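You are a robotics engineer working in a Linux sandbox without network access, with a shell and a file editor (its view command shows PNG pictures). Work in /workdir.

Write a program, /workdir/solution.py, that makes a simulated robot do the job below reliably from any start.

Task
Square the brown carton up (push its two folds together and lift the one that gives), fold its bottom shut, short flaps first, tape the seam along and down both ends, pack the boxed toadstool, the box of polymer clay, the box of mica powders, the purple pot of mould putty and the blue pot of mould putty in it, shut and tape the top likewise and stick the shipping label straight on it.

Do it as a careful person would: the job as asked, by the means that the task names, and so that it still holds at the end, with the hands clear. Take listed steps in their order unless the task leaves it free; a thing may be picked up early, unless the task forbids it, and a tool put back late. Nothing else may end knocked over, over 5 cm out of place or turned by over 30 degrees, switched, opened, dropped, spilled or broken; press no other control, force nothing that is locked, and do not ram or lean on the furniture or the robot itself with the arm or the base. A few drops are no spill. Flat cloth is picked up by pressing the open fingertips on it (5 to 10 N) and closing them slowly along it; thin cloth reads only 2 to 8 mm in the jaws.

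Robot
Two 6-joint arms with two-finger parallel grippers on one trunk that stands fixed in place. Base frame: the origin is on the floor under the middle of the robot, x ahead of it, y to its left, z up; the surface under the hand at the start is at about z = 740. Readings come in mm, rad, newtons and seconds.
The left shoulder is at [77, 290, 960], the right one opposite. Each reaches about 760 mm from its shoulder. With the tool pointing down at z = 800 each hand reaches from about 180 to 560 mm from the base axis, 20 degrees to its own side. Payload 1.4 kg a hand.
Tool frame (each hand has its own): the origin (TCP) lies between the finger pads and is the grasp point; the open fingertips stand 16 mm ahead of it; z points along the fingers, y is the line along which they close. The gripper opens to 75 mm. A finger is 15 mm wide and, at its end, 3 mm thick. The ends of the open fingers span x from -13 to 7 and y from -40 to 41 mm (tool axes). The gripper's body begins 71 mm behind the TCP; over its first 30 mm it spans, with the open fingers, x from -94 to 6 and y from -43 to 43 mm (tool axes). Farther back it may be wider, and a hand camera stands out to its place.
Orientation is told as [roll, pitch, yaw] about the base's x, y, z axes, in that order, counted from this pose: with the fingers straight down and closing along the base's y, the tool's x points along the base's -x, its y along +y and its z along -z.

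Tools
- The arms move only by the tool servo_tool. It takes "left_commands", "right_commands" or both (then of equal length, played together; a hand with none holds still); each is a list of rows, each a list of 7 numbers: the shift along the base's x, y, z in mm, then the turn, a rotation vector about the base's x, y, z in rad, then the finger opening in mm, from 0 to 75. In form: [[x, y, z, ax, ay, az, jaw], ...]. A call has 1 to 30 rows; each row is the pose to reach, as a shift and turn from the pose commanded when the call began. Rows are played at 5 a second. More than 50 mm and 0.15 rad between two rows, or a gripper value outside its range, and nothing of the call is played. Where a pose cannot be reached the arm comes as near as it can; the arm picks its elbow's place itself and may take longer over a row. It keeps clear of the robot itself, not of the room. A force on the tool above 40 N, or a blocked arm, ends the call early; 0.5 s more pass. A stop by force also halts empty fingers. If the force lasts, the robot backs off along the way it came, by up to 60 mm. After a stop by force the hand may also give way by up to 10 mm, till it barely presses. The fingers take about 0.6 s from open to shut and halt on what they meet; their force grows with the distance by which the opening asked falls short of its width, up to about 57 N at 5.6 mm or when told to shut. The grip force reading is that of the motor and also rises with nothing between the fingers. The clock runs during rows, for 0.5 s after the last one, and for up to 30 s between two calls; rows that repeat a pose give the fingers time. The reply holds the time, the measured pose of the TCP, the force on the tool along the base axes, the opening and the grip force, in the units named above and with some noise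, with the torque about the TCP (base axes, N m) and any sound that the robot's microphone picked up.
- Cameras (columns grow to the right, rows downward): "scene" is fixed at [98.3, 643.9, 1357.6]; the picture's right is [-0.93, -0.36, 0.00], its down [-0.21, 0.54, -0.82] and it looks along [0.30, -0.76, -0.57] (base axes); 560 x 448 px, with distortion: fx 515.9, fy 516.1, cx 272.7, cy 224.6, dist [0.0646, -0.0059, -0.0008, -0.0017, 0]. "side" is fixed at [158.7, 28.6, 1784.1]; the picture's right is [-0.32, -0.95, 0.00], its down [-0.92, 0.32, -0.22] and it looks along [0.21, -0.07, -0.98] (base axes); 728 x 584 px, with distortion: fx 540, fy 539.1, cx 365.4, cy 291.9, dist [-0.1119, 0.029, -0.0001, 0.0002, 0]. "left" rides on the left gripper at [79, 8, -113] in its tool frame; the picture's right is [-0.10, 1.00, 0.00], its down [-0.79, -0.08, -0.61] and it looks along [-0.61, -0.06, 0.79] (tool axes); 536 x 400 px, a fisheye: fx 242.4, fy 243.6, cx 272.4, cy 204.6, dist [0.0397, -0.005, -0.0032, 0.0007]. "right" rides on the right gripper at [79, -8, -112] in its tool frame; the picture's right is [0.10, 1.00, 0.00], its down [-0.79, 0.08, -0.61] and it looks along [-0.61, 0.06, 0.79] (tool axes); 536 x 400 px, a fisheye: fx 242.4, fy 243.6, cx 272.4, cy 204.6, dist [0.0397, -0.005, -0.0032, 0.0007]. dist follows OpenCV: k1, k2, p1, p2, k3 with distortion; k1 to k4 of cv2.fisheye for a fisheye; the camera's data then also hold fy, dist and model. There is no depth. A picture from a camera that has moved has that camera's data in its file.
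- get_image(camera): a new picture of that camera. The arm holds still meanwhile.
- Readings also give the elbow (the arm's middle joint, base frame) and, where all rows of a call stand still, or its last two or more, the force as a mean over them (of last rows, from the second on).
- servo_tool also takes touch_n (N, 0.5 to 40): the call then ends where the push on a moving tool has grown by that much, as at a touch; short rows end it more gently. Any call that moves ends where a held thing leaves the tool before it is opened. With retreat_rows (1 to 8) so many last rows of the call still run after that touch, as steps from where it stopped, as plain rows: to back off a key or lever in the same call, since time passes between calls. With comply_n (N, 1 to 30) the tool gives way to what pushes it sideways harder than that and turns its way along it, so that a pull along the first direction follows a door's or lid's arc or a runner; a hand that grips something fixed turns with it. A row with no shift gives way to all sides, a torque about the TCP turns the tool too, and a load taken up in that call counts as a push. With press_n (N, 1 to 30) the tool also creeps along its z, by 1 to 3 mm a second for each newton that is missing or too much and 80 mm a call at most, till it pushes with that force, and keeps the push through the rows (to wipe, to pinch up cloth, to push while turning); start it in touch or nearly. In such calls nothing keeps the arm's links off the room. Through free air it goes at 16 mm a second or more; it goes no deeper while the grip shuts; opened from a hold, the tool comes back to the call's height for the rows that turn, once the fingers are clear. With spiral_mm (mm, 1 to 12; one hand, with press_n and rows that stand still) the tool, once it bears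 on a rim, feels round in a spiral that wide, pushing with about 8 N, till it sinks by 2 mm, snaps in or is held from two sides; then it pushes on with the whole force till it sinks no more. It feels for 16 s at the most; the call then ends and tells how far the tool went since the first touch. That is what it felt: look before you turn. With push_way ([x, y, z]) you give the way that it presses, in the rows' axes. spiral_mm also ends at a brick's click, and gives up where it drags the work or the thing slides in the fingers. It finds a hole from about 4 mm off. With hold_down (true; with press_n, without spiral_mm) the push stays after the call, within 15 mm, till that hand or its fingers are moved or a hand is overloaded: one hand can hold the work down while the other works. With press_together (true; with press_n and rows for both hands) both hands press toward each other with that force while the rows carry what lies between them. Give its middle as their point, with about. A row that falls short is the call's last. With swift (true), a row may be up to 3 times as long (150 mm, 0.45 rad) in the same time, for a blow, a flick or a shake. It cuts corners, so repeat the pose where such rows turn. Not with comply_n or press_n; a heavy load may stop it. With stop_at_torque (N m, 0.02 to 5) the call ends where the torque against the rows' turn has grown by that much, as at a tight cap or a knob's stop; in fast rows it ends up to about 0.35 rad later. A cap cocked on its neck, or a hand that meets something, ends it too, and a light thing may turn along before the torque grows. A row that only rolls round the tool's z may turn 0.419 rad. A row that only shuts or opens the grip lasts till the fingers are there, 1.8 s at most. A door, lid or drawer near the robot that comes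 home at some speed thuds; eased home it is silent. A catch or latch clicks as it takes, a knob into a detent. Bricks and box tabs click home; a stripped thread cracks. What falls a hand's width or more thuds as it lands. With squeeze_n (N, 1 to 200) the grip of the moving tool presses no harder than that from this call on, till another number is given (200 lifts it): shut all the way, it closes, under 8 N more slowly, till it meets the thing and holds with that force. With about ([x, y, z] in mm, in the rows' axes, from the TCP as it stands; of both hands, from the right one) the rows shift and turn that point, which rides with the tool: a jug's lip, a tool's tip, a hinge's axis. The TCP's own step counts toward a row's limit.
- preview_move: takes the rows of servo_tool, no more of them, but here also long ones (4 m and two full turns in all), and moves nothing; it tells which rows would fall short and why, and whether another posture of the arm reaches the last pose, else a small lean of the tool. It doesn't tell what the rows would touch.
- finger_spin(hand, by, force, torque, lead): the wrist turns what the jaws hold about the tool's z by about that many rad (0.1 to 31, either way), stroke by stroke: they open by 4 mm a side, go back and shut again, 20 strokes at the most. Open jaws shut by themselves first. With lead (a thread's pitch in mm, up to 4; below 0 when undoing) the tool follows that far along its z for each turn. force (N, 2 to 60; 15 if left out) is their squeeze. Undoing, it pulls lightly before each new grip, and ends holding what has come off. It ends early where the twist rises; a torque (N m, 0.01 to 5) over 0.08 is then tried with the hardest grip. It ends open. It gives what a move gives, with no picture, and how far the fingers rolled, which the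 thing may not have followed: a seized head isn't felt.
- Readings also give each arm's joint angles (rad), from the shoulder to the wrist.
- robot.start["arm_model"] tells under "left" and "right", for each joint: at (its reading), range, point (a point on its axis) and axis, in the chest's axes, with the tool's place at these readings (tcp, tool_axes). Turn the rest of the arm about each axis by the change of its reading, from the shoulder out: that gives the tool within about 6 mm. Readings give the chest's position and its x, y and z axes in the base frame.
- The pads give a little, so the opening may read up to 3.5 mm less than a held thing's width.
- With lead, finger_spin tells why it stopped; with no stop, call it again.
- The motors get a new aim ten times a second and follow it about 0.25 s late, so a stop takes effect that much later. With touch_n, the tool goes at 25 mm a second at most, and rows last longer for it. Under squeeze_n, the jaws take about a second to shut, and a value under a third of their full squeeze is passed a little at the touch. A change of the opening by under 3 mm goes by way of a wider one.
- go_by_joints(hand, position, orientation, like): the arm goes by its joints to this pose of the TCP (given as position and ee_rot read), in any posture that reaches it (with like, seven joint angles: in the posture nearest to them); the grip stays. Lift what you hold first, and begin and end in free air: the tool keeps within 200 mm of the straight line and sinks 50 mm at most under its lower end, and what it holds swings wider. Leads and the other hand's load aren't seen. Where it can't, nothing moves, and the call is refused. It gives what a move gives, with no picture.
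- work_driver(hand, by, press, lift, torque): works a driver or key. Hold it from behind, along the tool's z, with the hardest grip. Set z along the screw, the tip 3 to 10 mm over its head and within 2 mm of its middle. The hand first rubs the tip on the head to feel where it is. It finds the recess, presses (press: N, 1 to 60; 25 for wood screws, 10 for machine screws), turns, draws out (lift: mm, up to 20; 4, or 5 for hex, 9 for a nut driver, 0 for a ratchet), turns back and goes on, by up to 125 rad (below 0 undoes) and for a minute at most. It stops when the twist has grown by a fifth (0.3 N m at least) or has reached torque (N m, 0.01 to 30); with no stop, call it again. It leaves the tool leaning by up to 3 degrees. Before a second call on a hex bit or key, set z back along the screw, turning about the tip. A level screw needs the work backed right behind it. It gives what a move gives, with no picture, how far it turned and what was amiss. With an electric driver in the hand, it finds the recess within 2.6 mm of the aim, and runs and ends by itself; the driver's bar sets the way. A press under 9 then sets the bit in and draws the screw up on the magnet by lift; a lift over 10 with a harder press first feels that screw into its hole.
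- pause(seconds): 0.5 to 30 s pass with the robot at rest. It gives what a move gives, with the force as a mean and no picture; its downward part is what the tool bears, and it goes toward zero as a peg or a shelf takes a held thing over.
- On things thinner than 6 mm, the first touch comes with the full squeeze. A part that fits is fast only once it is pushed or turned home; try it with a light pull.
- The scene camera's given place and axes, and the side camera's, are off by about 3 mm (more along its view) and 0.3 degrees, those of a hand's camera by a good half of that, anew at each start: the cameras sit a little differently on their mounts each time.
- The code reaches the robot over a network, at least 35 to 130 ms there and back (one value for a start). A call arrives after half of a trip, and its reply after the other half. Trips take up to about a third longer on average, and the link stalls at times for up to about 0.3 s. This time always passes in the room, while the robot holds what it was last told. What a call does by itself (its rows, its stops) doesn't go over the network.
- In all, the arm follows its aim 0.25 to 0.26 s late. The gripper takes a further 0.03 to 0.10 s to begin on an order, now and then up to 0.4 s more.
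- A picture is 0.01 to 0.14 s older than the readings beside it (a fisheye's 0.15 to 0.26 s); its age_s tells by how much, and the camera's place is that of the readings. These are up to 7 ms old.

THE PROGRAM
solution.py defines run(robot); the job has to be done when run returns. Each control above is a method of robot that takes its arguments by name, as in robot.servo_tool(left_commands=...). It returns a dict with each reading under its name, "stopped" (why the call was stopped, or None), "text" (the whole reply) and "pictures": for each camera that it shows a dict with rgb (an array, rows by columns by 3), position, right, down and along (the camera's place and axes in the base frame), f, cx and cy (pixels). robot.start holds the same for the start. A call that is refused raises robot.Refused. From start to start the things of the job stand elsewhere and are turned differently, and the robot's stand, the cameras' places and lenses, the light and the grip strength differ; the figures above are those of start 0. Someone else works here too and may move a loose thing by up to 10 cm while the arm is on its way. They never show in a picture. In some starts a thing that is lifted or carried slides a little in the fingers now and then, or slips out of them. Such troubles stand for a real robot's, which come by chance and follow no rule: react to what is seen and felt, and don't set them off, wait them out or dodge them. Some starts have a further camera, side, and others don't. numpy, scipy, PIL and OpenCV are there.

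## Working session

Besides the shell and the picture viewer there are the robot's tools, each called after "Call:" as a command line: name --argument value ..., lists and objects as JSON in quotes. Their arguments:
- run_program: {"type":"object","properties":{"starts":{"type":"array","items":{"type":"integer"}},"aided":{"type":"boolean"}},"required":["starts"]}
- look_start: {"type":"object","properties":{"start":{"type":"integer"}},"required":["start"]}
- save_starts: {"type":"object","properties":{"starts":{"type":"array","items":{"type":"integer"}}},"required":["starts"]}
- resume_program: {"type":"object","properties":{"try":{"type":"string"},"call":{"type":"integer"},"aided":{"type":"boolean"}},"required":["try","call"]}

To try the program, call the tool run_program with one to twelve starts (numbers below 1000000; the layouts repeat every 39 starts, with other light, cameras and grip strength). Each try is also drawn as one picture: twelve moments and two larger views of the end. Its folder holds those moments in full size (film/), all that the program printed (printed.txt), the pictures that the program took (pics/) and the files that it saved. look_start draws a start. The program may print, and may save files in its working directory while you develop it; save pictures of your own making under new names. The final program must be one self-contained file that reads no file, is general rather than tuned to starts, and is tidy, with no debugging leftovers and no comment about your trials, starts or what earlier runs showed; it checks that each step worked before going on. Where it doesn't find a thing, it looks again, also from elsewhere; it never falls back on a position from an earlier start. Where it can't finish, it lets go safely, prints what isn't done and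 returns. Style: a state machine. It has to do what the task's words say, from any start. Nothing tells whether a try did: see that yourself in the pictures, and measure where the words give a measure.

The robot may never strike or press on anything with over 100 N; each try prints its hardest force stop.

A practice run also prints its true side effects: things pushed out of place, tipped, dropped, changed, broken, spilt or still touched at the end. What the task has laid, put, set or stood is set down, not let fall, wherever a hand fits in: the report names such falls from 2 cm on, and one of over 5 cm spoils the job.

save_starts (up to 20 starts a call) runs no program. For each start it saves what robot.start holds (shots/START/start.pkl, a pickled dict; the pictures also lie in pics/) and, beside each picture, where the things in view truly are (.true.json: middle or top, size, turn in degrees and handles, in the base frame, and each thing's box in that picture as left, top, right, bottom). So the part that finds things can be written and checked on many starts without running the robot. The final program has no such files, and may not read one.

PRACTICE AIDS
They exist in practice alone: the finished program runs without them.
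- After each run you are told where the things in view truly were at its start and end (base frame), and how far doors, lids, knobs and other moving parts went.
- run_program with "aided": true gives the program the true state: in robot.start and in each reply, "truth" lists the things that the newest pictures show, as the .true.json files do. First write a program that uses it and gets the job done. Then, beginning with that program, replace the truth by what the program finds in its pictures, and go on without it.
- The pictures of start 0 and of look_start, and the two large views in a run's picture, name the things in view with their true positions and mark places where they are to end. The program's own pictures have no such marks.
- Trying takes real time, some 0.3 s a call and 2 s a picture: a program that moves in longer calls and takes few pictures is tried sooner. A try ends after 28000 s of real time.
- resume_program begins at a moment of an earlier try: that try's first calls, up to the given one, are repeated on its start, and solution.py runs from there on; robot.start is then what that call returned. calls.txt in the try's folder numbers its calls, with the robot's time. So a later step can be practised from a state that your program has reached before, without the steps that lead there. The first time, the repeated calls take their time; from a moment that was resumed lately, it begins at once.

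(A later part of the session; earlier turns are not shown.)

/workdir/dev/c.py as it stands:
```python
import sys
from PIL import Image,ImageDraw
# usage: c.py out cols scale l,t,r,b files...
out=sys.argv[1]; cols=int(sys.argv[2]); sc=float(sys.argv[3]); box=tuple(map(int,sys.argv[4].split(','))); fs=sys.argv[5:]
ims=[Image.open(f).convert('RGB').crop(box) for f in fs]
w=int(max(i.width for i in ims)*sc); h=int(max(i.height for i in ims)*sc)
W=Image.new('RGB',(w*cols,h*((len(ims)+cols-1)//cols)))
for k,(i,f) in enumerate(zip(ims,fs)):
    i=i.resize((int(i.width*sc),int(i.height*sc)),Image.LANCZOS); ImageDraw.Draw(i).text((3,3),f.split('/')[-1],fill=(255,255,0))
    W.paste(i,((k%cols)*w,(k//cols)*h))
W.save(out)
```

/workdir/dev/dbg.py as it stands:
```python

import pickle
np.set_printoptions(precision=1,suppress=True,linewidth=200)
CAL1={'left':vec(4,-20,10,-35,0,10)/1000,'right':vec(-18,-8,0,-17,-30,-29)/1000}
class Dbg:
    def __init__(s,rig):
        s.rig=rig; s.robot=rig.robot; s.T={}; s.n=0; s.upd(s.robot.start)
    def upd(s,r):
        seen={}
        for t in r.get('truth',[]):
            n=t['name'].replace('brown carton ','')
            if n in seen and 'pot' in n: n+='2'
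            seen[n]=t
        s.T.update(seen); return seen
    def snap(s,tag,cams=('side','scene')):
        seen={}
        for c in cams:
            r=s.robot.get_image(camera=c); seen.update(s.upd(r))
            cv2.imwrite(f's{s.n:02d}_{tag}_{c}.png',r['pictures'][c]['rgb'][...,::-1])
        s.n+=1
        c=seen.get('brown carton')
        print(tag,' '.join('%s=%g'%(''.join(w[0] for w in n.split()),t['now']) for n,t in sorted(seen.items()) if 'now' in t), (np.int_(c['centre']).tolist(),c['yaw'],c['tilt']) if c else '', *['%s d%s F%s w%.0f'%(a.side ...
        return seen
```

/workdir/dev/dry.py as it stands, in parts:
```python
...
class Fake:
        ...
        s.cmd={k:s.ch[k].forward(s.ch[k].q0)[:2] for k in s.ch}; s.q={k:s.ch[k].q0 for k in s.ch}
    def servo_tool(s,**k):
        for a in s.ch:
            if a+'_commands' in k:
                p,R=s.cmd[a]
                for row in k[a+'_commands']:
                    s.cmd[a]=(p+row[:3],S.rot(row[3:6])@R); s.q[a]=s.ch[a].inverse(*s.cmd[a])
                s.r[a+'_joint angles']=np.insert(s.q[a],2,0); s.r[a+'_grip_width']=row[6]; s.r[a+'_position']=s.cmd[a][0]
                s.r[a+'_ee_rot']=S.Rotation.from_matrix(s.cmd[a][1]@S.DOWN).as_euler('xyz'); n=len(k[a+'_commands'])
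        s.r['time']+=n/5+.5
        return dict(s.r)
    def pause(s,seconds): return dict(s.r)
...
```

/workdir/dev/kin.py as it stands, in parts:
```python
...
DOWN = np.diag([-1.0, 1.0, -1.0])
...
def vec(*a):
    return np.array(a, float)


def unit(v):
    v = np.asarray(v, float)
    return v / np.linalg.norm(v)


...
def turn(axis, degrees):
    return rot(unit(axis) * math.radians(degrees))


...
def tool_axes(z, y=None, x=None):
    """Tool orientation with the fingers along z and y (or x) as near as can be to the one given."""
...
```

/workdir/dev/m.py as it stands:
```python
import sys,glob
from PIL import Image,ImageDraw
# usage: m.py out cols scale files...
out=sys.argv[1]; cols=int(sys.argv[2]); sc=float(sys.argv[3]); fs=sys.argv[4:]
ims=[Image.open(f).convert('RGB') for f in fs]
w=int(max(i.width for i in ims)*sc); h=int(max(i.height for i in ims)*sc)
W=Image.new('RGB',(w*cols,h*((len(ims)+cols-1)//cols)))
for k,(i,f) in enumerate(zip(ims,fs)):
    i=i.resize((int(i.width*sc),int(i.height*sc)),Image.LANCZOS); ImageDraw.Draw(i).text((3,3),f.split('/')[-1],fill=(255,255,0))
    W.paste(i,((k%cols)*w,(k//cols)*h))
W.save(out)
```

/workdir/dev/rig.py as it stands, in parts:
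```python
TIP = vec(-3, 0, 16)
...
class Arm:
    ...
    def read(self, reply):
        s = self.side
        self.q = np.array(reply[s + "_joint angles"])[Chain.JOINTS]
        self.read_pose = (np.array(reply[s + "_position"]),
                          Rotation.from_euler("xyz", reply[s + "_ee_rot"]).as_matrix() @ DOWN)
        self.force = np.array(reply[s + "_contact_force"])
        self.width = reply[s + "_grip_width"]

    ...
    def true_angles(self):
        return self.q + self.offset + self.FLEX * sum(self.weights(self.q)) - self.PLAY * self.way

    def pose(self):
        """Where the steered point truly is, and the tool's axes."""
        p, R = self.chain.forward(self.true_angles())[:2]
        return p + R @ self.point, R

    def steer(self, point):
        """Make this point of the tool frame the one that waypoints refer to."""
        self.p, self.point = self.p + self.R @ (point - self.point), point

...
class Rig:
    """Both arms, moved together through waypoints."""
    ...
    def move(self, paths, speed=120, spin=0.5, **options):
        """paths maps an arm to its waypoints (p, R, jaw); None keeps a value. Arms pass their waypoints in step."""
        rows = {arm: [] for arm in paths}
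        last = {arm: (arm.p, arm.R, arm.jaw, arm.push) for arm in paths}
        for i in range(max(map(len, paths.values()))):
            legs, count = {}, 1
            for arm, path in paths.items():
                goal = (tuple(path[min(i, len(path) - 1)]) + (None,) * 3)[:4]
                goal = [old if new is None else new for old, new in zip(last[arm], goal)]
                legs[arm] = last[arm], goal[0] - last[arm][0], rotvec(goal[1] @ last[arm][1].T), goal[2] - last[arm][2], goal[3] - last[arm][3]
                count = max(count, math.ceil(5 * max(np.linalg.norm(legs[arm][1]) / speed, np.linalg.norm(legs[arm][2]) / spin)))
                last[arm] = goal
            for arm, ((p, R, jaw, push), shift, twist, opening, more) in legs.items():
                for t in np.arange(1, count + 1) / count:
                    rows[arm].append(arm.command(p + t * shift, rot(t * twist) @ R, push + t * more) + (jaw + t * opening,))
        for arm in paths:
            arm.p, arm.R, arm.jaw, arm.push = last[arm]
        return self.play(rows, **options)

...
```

View /workdir/pics/a.png

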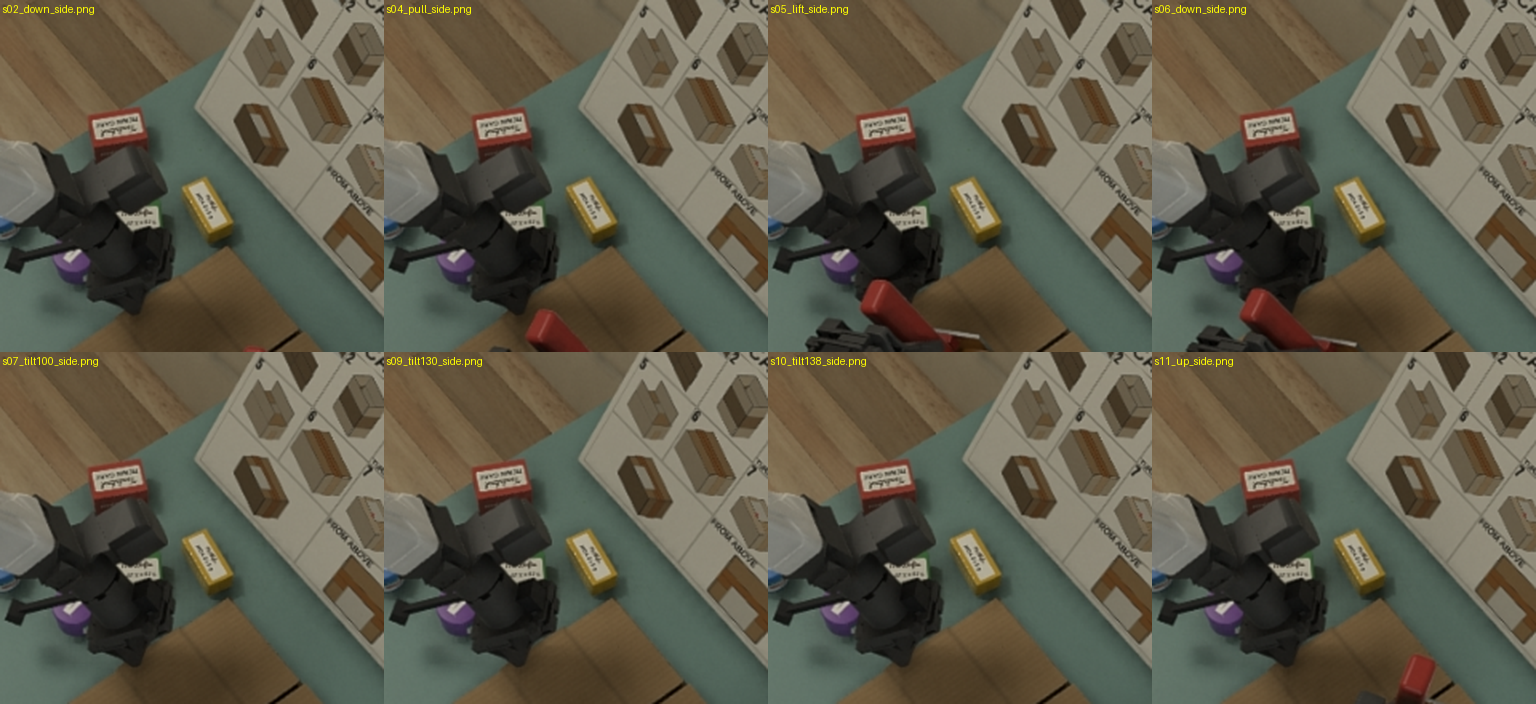

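View /workdir/pics/b.png

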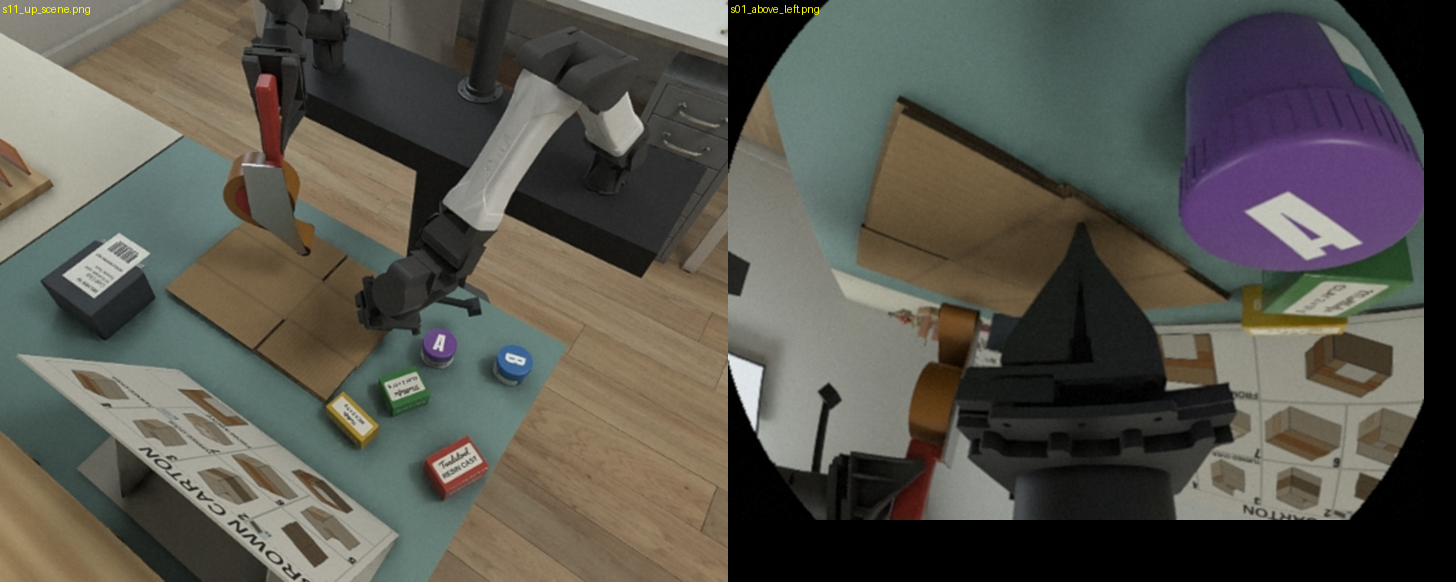

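```bash
cd /workdir && ls runs/010_start1/film; python3 -c "
from PIL import Image
import glob
for f in sorted(glob.glob('runs/010_start1/film/*')): print(f,Image.open(f).size)"; python3 dev/c.py pics/a.png 4 1.5 330,270,590,510 runs/010_start1/s0[245679]*_side.png runs/010_start1/s1*_side.png
```

```text
00_0s.png
01_6s.png
02_16s.png
03_22s.png
04_27s.png
05_34s.png
06_40s.png
07_47s.png
08_52s.png
09_58s.png
10_59s.png
11_59s.png
runs/010_start1/film/00_0s.png (640, 400)
runs/010_start1/film/01_6s.png (640, 400)
runs/010_start1/film/02_16s.png (640, 400)
runs/010_start1/film/03_22s.png (640, 400)
runs/010_start1/film/04_27s.png (640, 400)
runs/010_start1/film/05_34s.png (640, 400)
runs/010_start1/film/06_40s.png (640, 400)
runs/010_start1/film/07_47s.png (640, 400)
runs/010_start1/film/08_52s.png (640, 400)
runs/010_start1/film/09_58s.png (640, 400)
runs/010_start1/film/10_59s.png (640, 400)
runs/010_start1/film/11_59s.png (640, 400)
```

View /workdir/runs/010_start1/film.png

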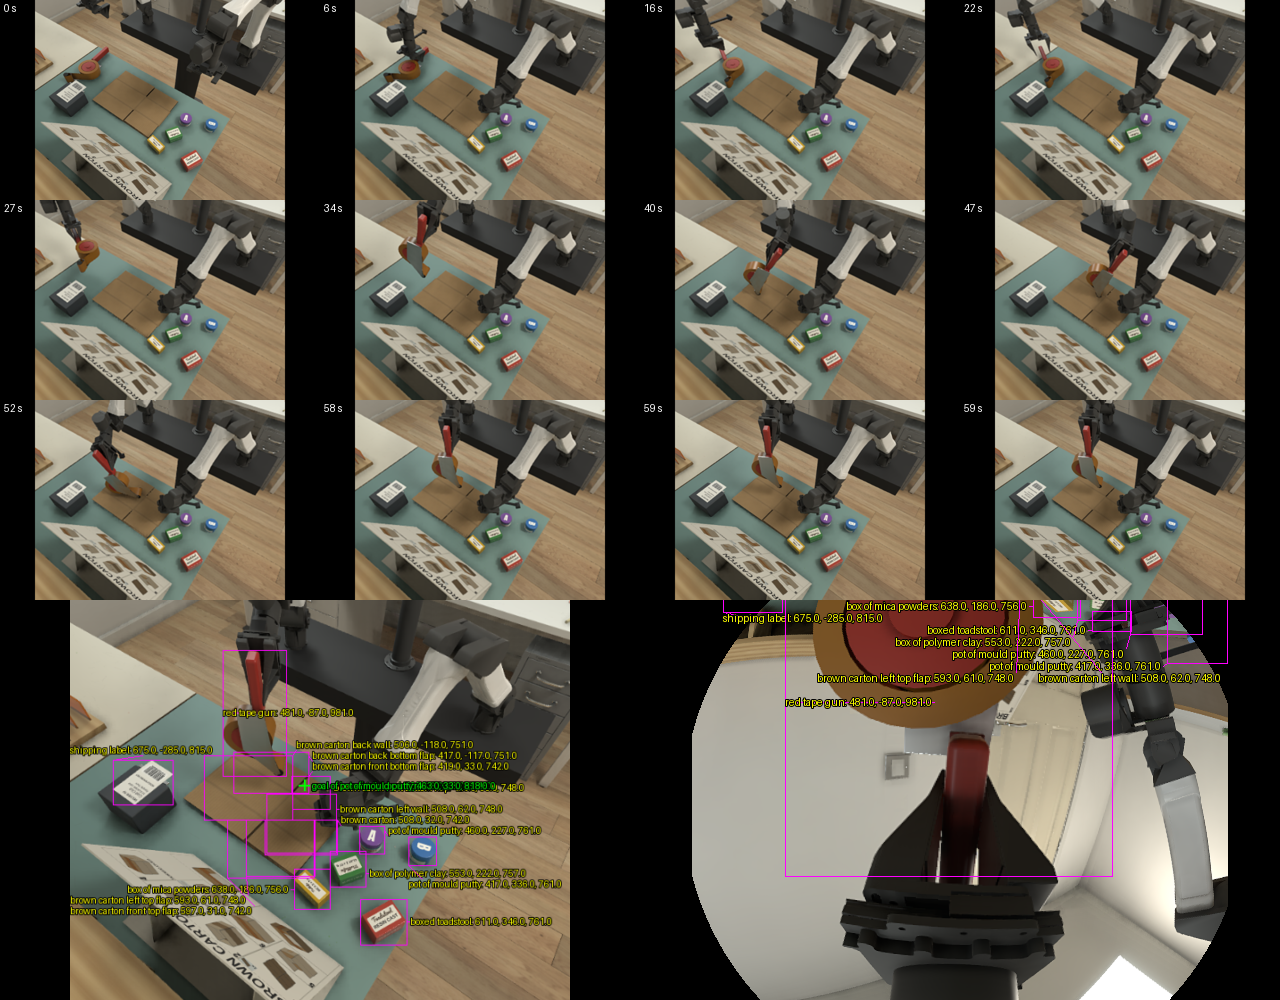

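View /workdir/pics/a.png

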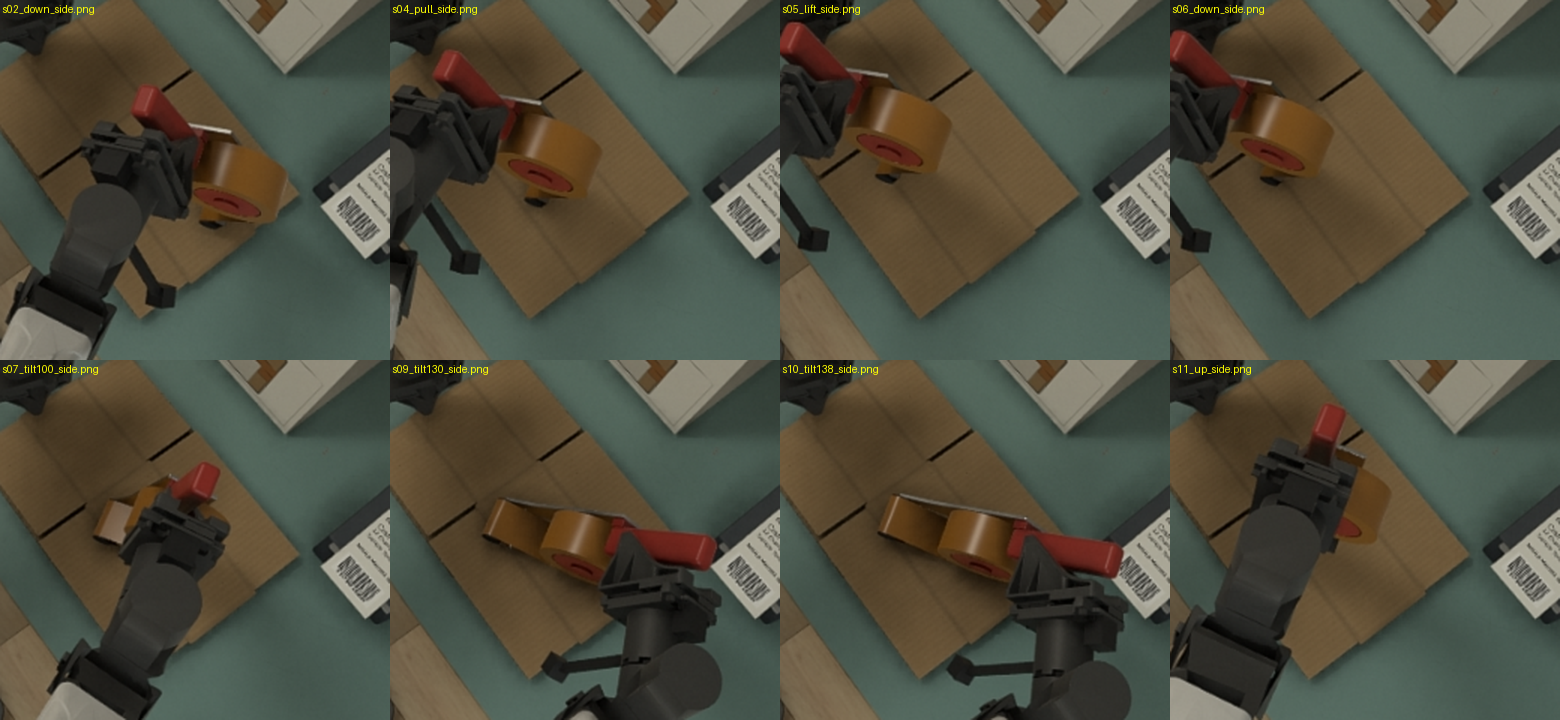

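```bash
cd /workdir && head -20 runs/010_start1/calls.txt | cut -c1-200; ls runs/009_start1 runs/008_start1 | head -60
```

```text
1 4.0 s servo_tool
2 6.2 s servo_tool
3 7.8 s servo_tool
4 11.2 s servo_tool
5 16.4 s servo_tool
6 19.9 s servo_tool
7 21.5 s servo_tool
8 23.1 s servo_tool
9 23.2 s get_image
10 23.3 s get_image
11 24.9 s servo_tool
12 27.1 s servo_tool
13 30.5 s servo_tool
14 34.1 s servo_tool
15 36.2 s servo_tool
16 36.3 s get_image
17 36.4 s get_image
18 36.5 s get_image
19 38.1 s servo_tool
20 38.2 s get_image
runs/008_start1:
calls.txt
film
film.png
log.pkl
pics
printed.txt
solution.py

runs/009_start1:
calls.txt
film
film.png
log.pkl
pics
printed.txt
solution.py
```

```bash
cd /workdir && cat >> dev/dbg.py <<'E'
    def save(s,tag,**more):
        st={'n':s.robot.n,'T':s.T,'sn':s.n,'more':more,'arms':[{k:v for k,v in a.__dict__.items() if k!='chain'} for a in s.rig.arms],
            'start':{k:v for k,v in s.robot.first.items() if k in('arm_model','chest position')}}
        pickle.dump(st,open(f'ck_{tag}.pkl','wb')); print('CK',tag,s.robot.n)
class Counted:
    def __init__(s,robot,st):
        s._r=robot; s.n=st['n'] if st else 0; s.first=s.start={**(st['start'] if st else {}),**robot.start}; s.Refused=robot.Refused
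    def __getattr__(s,k):
        f=getattr(s._r,k)
        def g(*a,**kw): s.n+=1; return f(*a,**kw)
        return g
def begin(robot):
    import base64
    st=pickle.loads(base64.b64decode(STATE)) if 'STATE' in globals() else None
    robot=Counted(robot,st)
    if 'left_position' not in robot.start: robot.start.update(robot.pause(seconds=.5))
    rig=Rig(robot); D=Dbg(rig)
    if st:
        for a,d in zip(rig.arms,st['arms']): a.__dict__.update(d)
        D.T=st['T']; D.n=st['sn']; D.more=st['more']
    else:
        for a in rig.arms: a.offset=CAL1[a.side]; a.aim_q=a.true_angles(); a.p,a.R=a.pose()
    return robot,rig,rig.left,rig.right,D
def gun_axes(t,phi):
    c,s=math.cos(math.radians(phi)),math.sin(math.radians(phi)); u=-(t*c+Z*s); v=Z*c-t*s
    return np.column_stack([u,v,np.cross(u,v)])
E
cat > mk.sh <<'E'
#!/bin/bash
# mk.sh exp.py [checkpoint.pkl]
cd /workdir; cat dev/kin.py dev/cam.py dev/rig.py dev/dbg.py "$1" > solution.py
if [ -n "$2" ]; then echo "STATE='$(base64 -w0 $2)'" >> solution.py; fi
python3 dev/dry.py 2>&1 | tail -${N:-3}
E
python3 - <<'E'
s=open('/workdir/dev/dry.py').read()
s=s.replace("    def servo_tool(","""        if hasattr(S,'STATE'):
            import base64
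            for d in pickle.loads(base64.b64decode(S.STATE))['arms']: s.cmd[d['side']]=d['sent']
    def servo_tool(""")
open('/workdir/dev/dry.py','w').write(s)
E
cat > dev/e6.py <<'E'
def run(robot):
    robot,rig,L,R,D=begin(robot)
    G=turn(Z,6); hub=vec(469,-378,769)+G@vec(37,9,0); Rg=turn(Y,-10)@DOWN
    g=vec(-89,-27,-14); h=hub+G@g
    rig.move({R:[(h+100*Z,G@Rg,60),(h+40*Z,)]})
    rig.move({R:[(h,)]},speed=40)
    rig.move({R:[(None,None,0)]*4})
    R.load=(.35,TIP+Rg.T@vec(70,15,14))
    G=turn(Z,62); hub=hub-30*X; h=hub+G@g
    rig.move({R:[(R.p+20*Z,),(h+20*Z,G@Rg),(h,)]},speed=50); R.load=None
    Rg=turn(Y,-15)@turn(Z,180)@DOWN
    rig.move({R:[(None,None,70)]*4+[(h+90*Z,),(h+90*Z,turn(Z,-30)@DOWN),(h+70*Z,G@Rg),(h+40*Z,)]})
    rig.move({R:[(h,)]},speed=40)
    rig.move({R:[(None,None,0)]*4})
    R.load=(.45,TIP+Rg.T@vec(70,15,14))
    R.steer(TIP+Rg.T@vec(194,-33,13))
    rig.move({R:[(R.p+120*Z,)]},speed=80)
    t=unit([-.5,.87,0]); a=vec(540,-150,764)
    rig.move({R:[(a+130*Z,gun_axes(t,60)@Rg),(a+20*Z,)],L:[(vec(470,60,900),tool_axes(vec(.1,-.45,-.8),x=-Y),75)]}); D.save('above',Rg=Rg); D.snap('above',('scene','left'))
    rig.move({R:[(a,None,None,-18*Z)]+[()]*10},speed=20); D.snap('down',('scene','left'))
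    rig.move({R:[(R.p+t*60,)]},speed=30); D.snap('pull',('scene','left'))
    rig.move({R:[(None,None,None,0*Z)]*5+[(R.p+Z*40,)]},speed=30); D.snap('lift',('scene','left'))
    t=-X; a=vec(*D.T['left wall']['centre'][:2],762)+15*X
    rig.move({L:[(vec(400,330,950),DOWN)]})
    rig.move({R:[(a+40*Z,gun_axes(t,60)@Rg)]})
    rig.move({R:[(a,None,None,-12*Z)]+[()]*10},speed=20); D.snap('down',('scene',))
    rig.move({R:[(R.p+t*60,)]},speed=30); D.snap('pull',('scene',))
    rig.move({R:[(None,None,None,0*Z)]*5+[(R.p+Z*40,)]},speed=30); D.snap('lift',('scene',))
E
./mk.sh dev/e6.py
```

```text
bash: ./mk.sh: Permission denied
```

```bash
cd /workdir && chmod +x mk.sh && ./mk.sh dev/e6.py
```

```text
    legs[arm] = last[arm], goal[0] - last[arm][0], rotvec(goal[1] @ last[arm][1].T), goal[2] - last[arm][2], goal[3] - last[arm][3]
                                                                                                             ~~~~^^^
IndexError: list index out of range
```

```bash
cd /workdir && sed -i 's/+ (None,) \* 3)\[:4\]/+ (None,) * 4)[:4]/' dev/rig.py && ./mk.sh dev/e6.py
```

```text
pull bbf=0 fbf=0 ftf=0 lbf=0 ltf=0 lw=2 rbf=-0 ([505, 35, 742], -90.0, 0) l d[-0.5  2.9  0.8] F[-0.  1.  0.] w75 r d[-98.4 -62.9 -87.9] F[0. 0. 0.] w0
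lift bbf=0 fbf=0 ftf=0 lbf=0 ltf=0 lw=2 rbf=-0 ([505, 35, 742], -90.0, 0) l d[-0.5  2.9  0.8] F[-0.  1.  0.] w75 r d[37.3 26.6 65.2] F[0. 0. 0.] w0
time 61.6
```

Call:
run_program --starts '[1]' --aided true

```text
start 1: the program ran to its end; ended at 65 s after 33 calls; force stops 0; side effects: pk gun is still touched; picture: runs/011_start1/film.png
truly, at the start (base frame, mm): brown carton middle [505.0, 35.0, 742.0], turned -90.0 degrees; boxed toadstool middle [611.0, 346.0, 761.0], turned 155.0 degrees; brown carton inside top [460.0, 35.0, 818.0], turned -90.0 degrees; box of polymer clay middle [553.0, 222.0, 757.0], turned -32.0 degrees; box of mica powders middle [638.0, 186.0, 756.0], turned -100.0 degrees; pot of mould putty middle [460.0, 227.0, 761.0], turned 107.0 degrees; pot of mould putty middle [417.0, 336.0, 761.0], turned 16.0 degrees; shipping label middle [675.0, -285.0, 815.0], turned -90.0 degrees; brown carton left bottom flap middle [420.0, 65.0, 748.0], turned to 0.0 degrees (shut 90.0, open 0.0); red tape gun middle [469.0, -378.0, 769.0], turned 6.0 degrees; brown carton front bottom flap middle [416.0, 35.0, 742.0], turned to 0.0 degrees (shut 90.0, open 0.0); brown carton left wall middle [505.0, 65.0, 748.0], turned to 2.0 degrees (shut 90.0, open 0.0); brown carton left top flap middle [590.0, 65.0, 748.0], turned to 0.0 degrees (shut 90.0, open 0.0); brown carton right bottom flap middle [420.0, -145.0, 744.0], turned to -0.0 degrees (shut 90.0, open 0.0); brown carton front top flap middle [594.0, 35.0, 742.0], turned to 0.0 degrees (shut 90.0, open 0.0); brown carton back bottom flap middle [416.0, -115.0, 751.0], turned to 0.0 degrees (shut 90.0, open 0.0)
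truly, at the end (base frame, mm): brown carton middle [505.0, 35.0, 742.0], turned -90.0 degrees; boxed toadstool middle [611.0, 346.0, 761.0], turned 155.0 degrees; brown carton inside top [460.0, 35.0, 818.0], turned -90.0 degrees; box of polymer clay middle [553.0, 222.0, 757.0], turned -32.0 degrees; box of mica powders middle [638.0, 186.0, 756.0], turned -100.0 degrees; pot of mould putty middle [460.0, 227.0, 761.0], turned 107.0 degrees; pot of mould putty middle [417.0, 336.0, 761.0], turned 16.0 degrees; shipping label middle [675.0, -285.0, 815.0], turned -90.0 degrees; red tape gun middle [430.0, 69.0, 940.0], turned -3.0 degrees; brown carton left bottom flap middle [420.0, 65.0, 748.0], turned to 0.0 degrees (shut 90.0, open 0.0); brown carton front bottom flap middle [416.0, 35.0, 742.0], turned to 0.1 degrees (shut 90.0, open 0.0); brown carton left wall middle [505.0, 65.0, 748.0], turned to 2.0 degrees (shut 90.0, open 0.0); brown carton back bottom flap middle [416.0, -115.0, 751.0], turned to 0.0 degrees (shut 90.0, open 0.0); brown carton left top flap middle [590.0, 65.0, 748.0], turned to -0.0 degrees (shut 90.0, open 0.0); brown carton back wall middle [505.0, -115.0, 751.0], turned to 178.0 degrees (shut 90.0, open 0.0); brown carton front top flap middle [594.0, 35.0, 742.0], turned to 0.0 degrees (shut 90.0, open 0.0)
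truly, parts that move: brown carton left bottom flap turns from 90 (shut) to 0 (open) degrees: 0 at the start, 0 to 0 on the way, 0 at the end; brown carton front bottom flap turns from 90 (shut) to 0 (open) degrees: 0 at the start, 0 to 0.1 on the way, 0.1 at the end; brown carton left wall turns from 90 (shut) to 0 (open) degrees: 2 at the start, 2 to 2 on the way, 2 at the end; brown carton left top flap turns from 90 (shut) to 0 (open) degrees: 0 at the start, 0 to 0 on the way, -0 at the end; brown carton right bottom flap turns from 90 (shut) to 0 (open) degrees: -0 at the start, -0 to -0 on the way, 0 at the end; brown carton front top flap turns from 90 (shut) to 0 (open) degrees: 0 at the start, 0 to 0 on the way, 0 at the end; brown carton back bottom flap turns from 90 (shut) to 0 (open) degrees: 0 at the start, 0 to 0 on the way, 0 at the end; brown carton back wall turns from 90 (shut) to 0 (open) degrees: 178 at the start, 178 to 178 on the way, 178 at the end
CK above 13
above bbf=0 bw=178 fbf=0 ftf=0 lbf=0 ltf=0 lw=2 ([505, 35, 742], -90.0, 0) l d[-1.2 -0.6 -0.6] F[0. 0. 1.] w75 r d[-3.4  2.7 -1.3] F[0. 1. 0.] w22
NOTE 39.6 stopped in row 15 (right hand): the arm was blocked; the commanded pose is now the measured one []
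down bbf=0 bw=178 fbf=0 ftf=0 lbf=-0 ltf=-0 lw=2 ([505, 35, 745], -90.0, 2) l d[-0.6  0.2  0.2] F[ 0.  1. -0.] w75 r d[0. 0. 0.] F[-1. -0.  2.] w22
pull bbf=0 bw=178 fbf=0 ftf=0 lbf=-0 ltf=-0 lw=2 ([505, 35, 745], -90.0, 2) l d[-0.6  0.2  0.2] F[1. 0. 0.] w75 r d[1.  0.7 3.2] F[-4. -5. -2.] w22
lift bbf=0 bw=178 fbf=0 ftf=0 lbf=-0 ltf=-0 lw=2 ([505, 35, 742], -90.0, 0) l d[-0.6  0.2  0.2] F[-0. -0.  0.] w75 r d[-5.5 -2.8 -5.4] F[-1. -2. -8.] w22
down bbf=0 bw=178 fbf=0 ftf=0 lbf=-0 ltf=-0 lw=2 ([505, 35, 742], -90.0, 0) l d[2.4 1.8 4.3] F[ 6. -1.  2.] w75 r d[-11.2  -0.1 -10.9] F[-2. -0. 11.] w22
NOTE 61.4 stopped in row 10 (right hand): the arm was blocked; the commanded pose is now the measured one []
pull bbf=0 bw=178 fbf=0.1 ftf=0 lbf=0 ltf=-0 lw=2 ([505, 35, 742], -90.0, 0) l d[2.3 0.7 3.6] F[ 1. -0.  0.] w75 r d[0. 0. 0.] F[ 0. -0.  0.] w22
lift bbf=0 bw=178 fbf=0.1 lbf=0 ltf=-0 lw=2 rbf=0 ([505, 35, 742], -90.0, 0) l d[2.3 0.7 3.6] F[ 1. -0. -0.] w75 r d[-6.2 -2.9 -5.6] F[ 1. -1. -8.] w22
```

```bash
cd /workdir && python3 dev/m.py pics/a.png 3 1 runs/011_start1/s0[013]*_left.png runs/011_start1/s0[346]*_scene.png
```

```text
(no output)
```

View /workdir/pics/a.png

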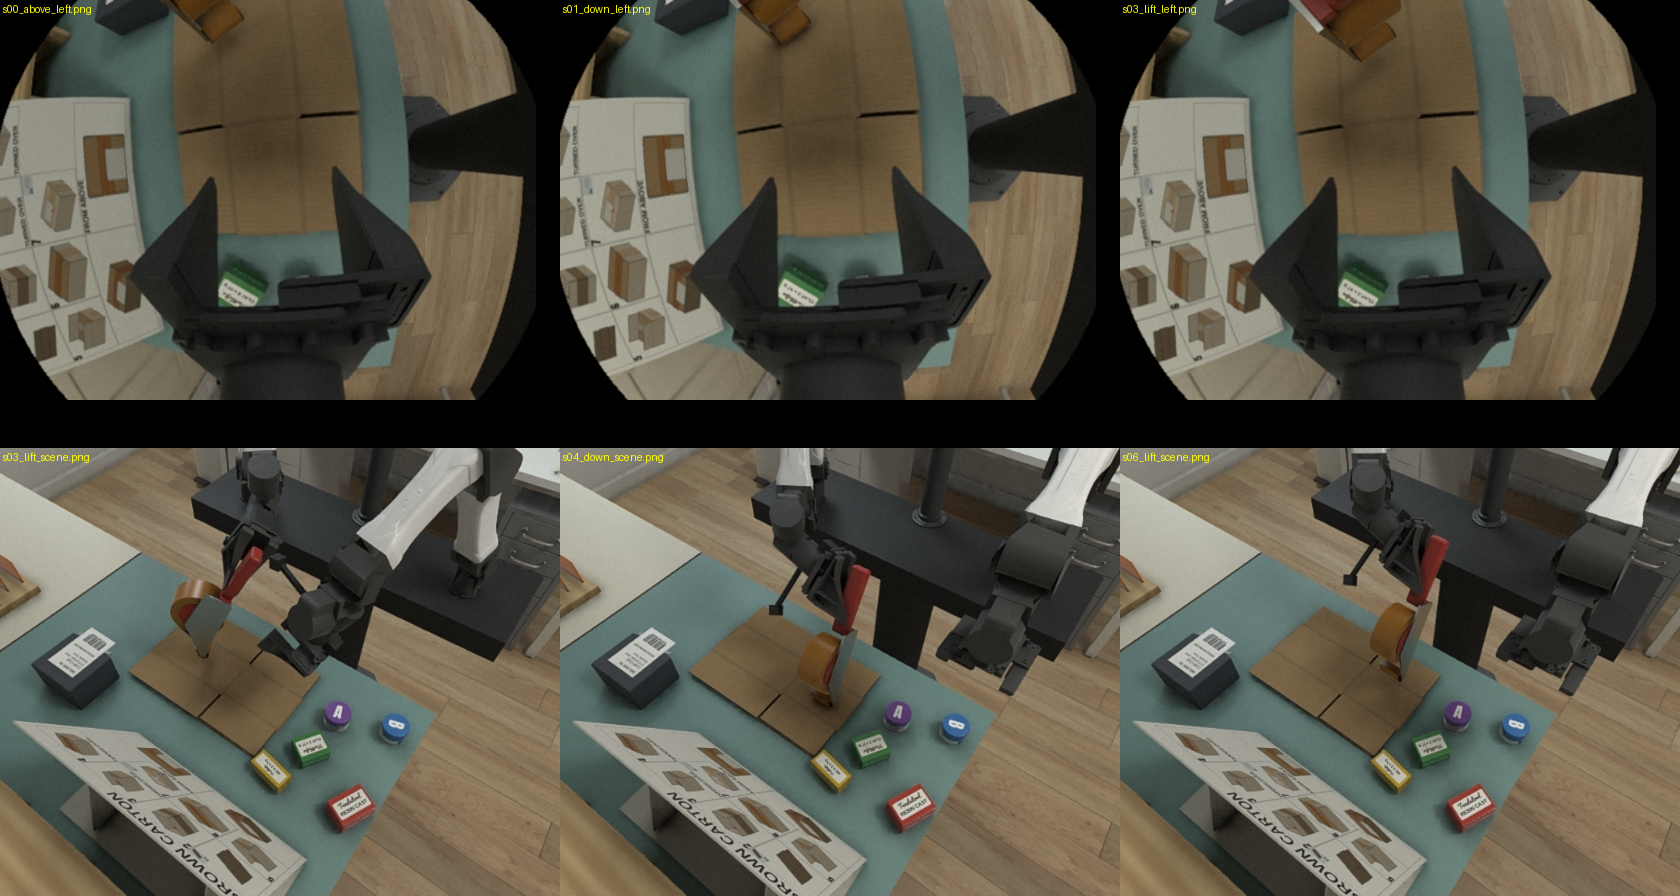

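```bash
cd /workdir && python3 dev/c.py pics/a.png 3 5 210,160,320,290 runs/011_start1/s0[456]*_scene.png;  python3 dev/c.py pics/b.png 2 6 140,0,280,90 runs/011_start1/s0[0123]*_left.png
```

```text
(no output)
```

View /workdir/pics/a.png

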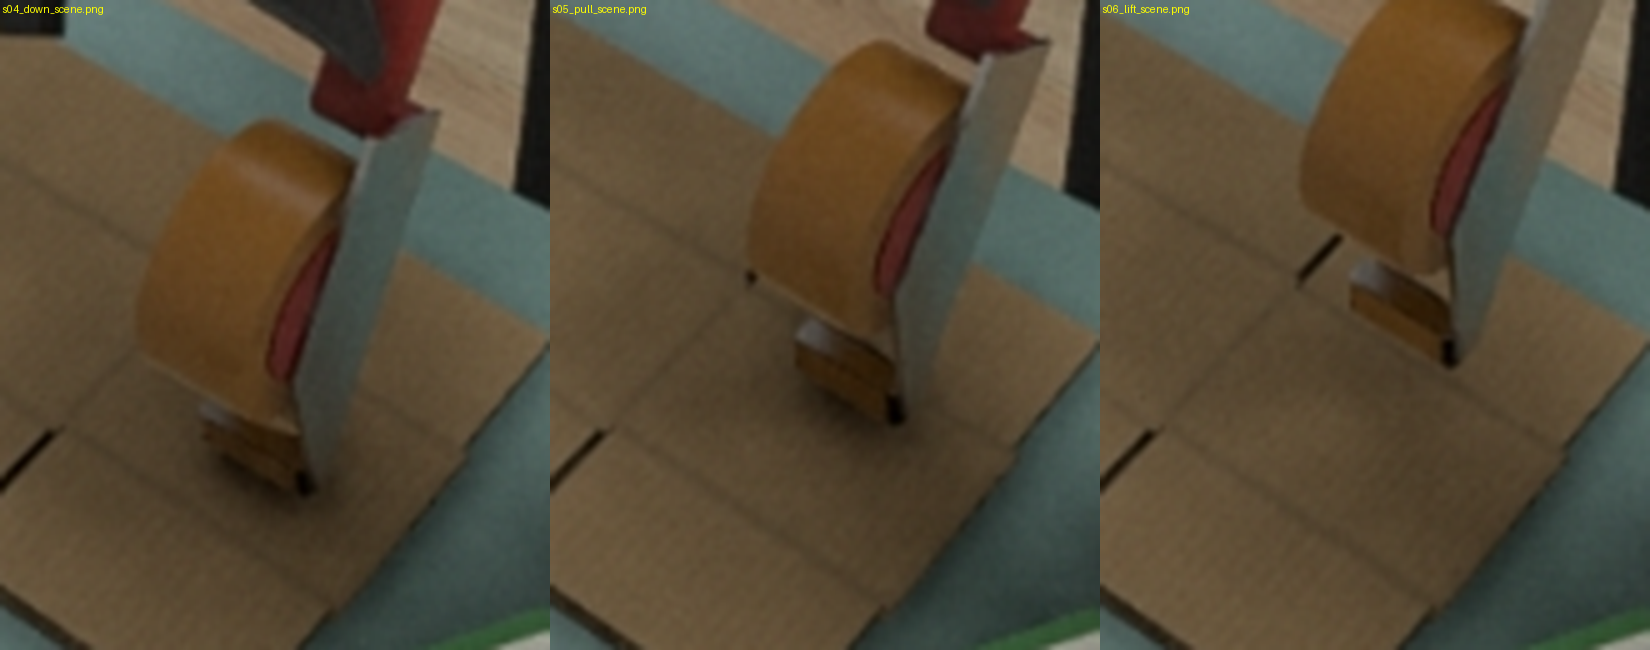

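View /workdir/pics/b.png

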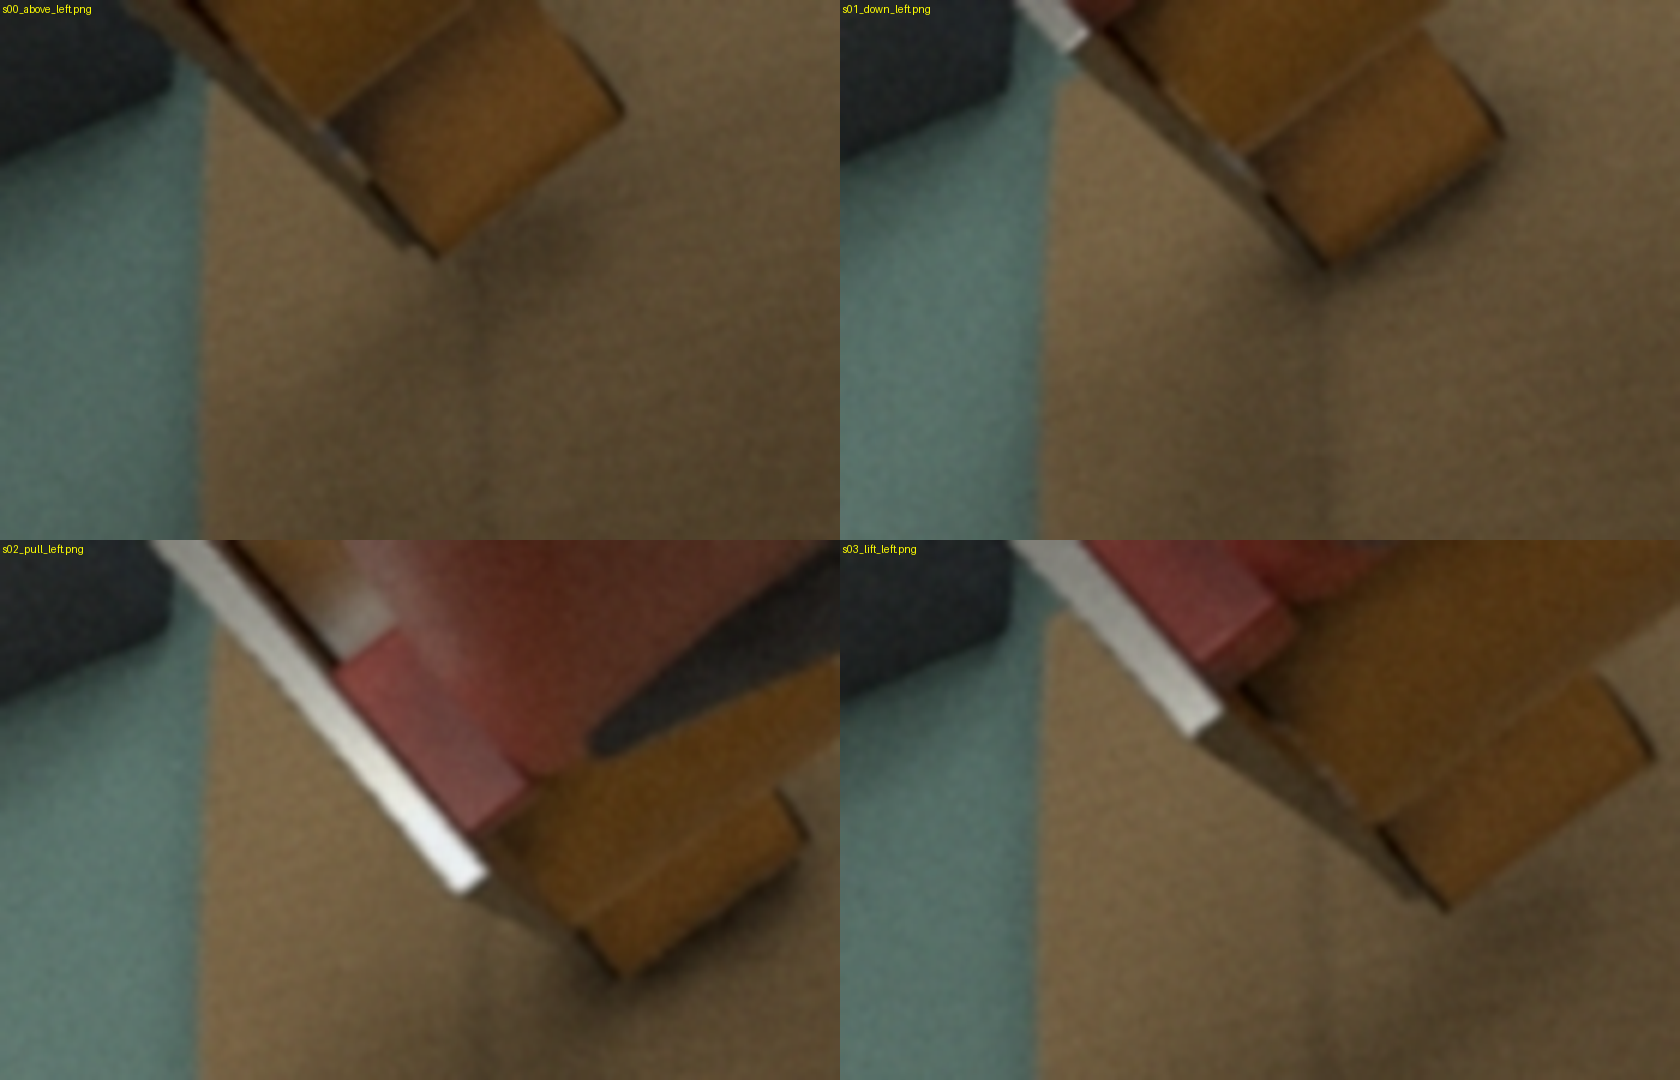

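```bash
cd /workdir && cat > dev/e7.py <<'E'
def run(robot):
    robot,rig,L,R,D=begin(robot); Rg=D.more['Rg']
    t=unit([-.5,.87,0]); a=vec(520,-50,764)
    rig.move({R:[(a+20*Z,)],L:[(vec(470,170,900),tool_axes(vec(.1,-.65,-.7),x=-Y),75)]})
    rig.move({R:[(a,None,None,-7*Z)]},speed=20); D.snap('down',('scene','left')); print(D.T['red tape gun'])
    rig.move({R:[(None,turn(t,-10)@gun_axes(t,60)@Rg)]},spin=.05); D.snap('rock',('scene','left')); print(D.T['red tape gun'])
    rig.move({R:[(R.p+t*60,turn(t,0)@gun_axes(t,60)@Rg)]},speed=15); D.snap('pull',('scene','left'))
    rig.move({R:[(None,None,None,0*Z)]*5+[(R.p+Z*40,)]},speed=30); D.snap('lift',('scene','left'))
    t=-X; a=vec(*D.T['left wall']['centre'][:2],762)+15*X
    rig.move({L:[(vec(400,330,950),DOWN)]})
    rig.move({R:[(a+40*Z,turn(t,3)@gun_axes(t,60)@Rg)]})
    rig.move({R:[(a,None,None,-7*Z)]},speed=20); D.snap('down',('scene',)); print(D.T['red tape gun'])
    rig.move({R:[(None,turn(t,-10)@gun_axes(t,60)@Rg)]},spin=.05); D.snap('rock',('scene',)); print(D.T['red tape gun'])
    rig.move({R:[(R.p+t*60,gun_axes(t,40)@Rg)]},speed=15); D.snap('pull',('scene',))
    rig.move({R:[(None,None,None,0*Z)]*5+[(R.p+Z*40,)]},speed=30); D.snap('lift',('scene',))
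E
./mk.sh dev/e7.py runs/011_start1/ck_above.pkl
```

```text
pull bbf=0 fbf=0 ftf=0 lbf=0 ltf=0 lw=2 rbf=-0 ([505, 35, 742], -90.0, 0) l d[-0.3  0.4  1.1] F[-0.  1.  0.] w75 r d[-41.3 -28.9 -57.7] F[0. 0. 0.] w0
lift bbf=0 fbf=0 ftf=0 lbf=0 ltf=0 lw=2 rbf=-0 ([505, 35, 742], -90.0, 0) l d[-0.3  0.4  1.1] F[-0.  1.  0.] w75 r d[33.5 26.2 82. ] F[0. 0. 0.] w0
time 37.599999999999994
```

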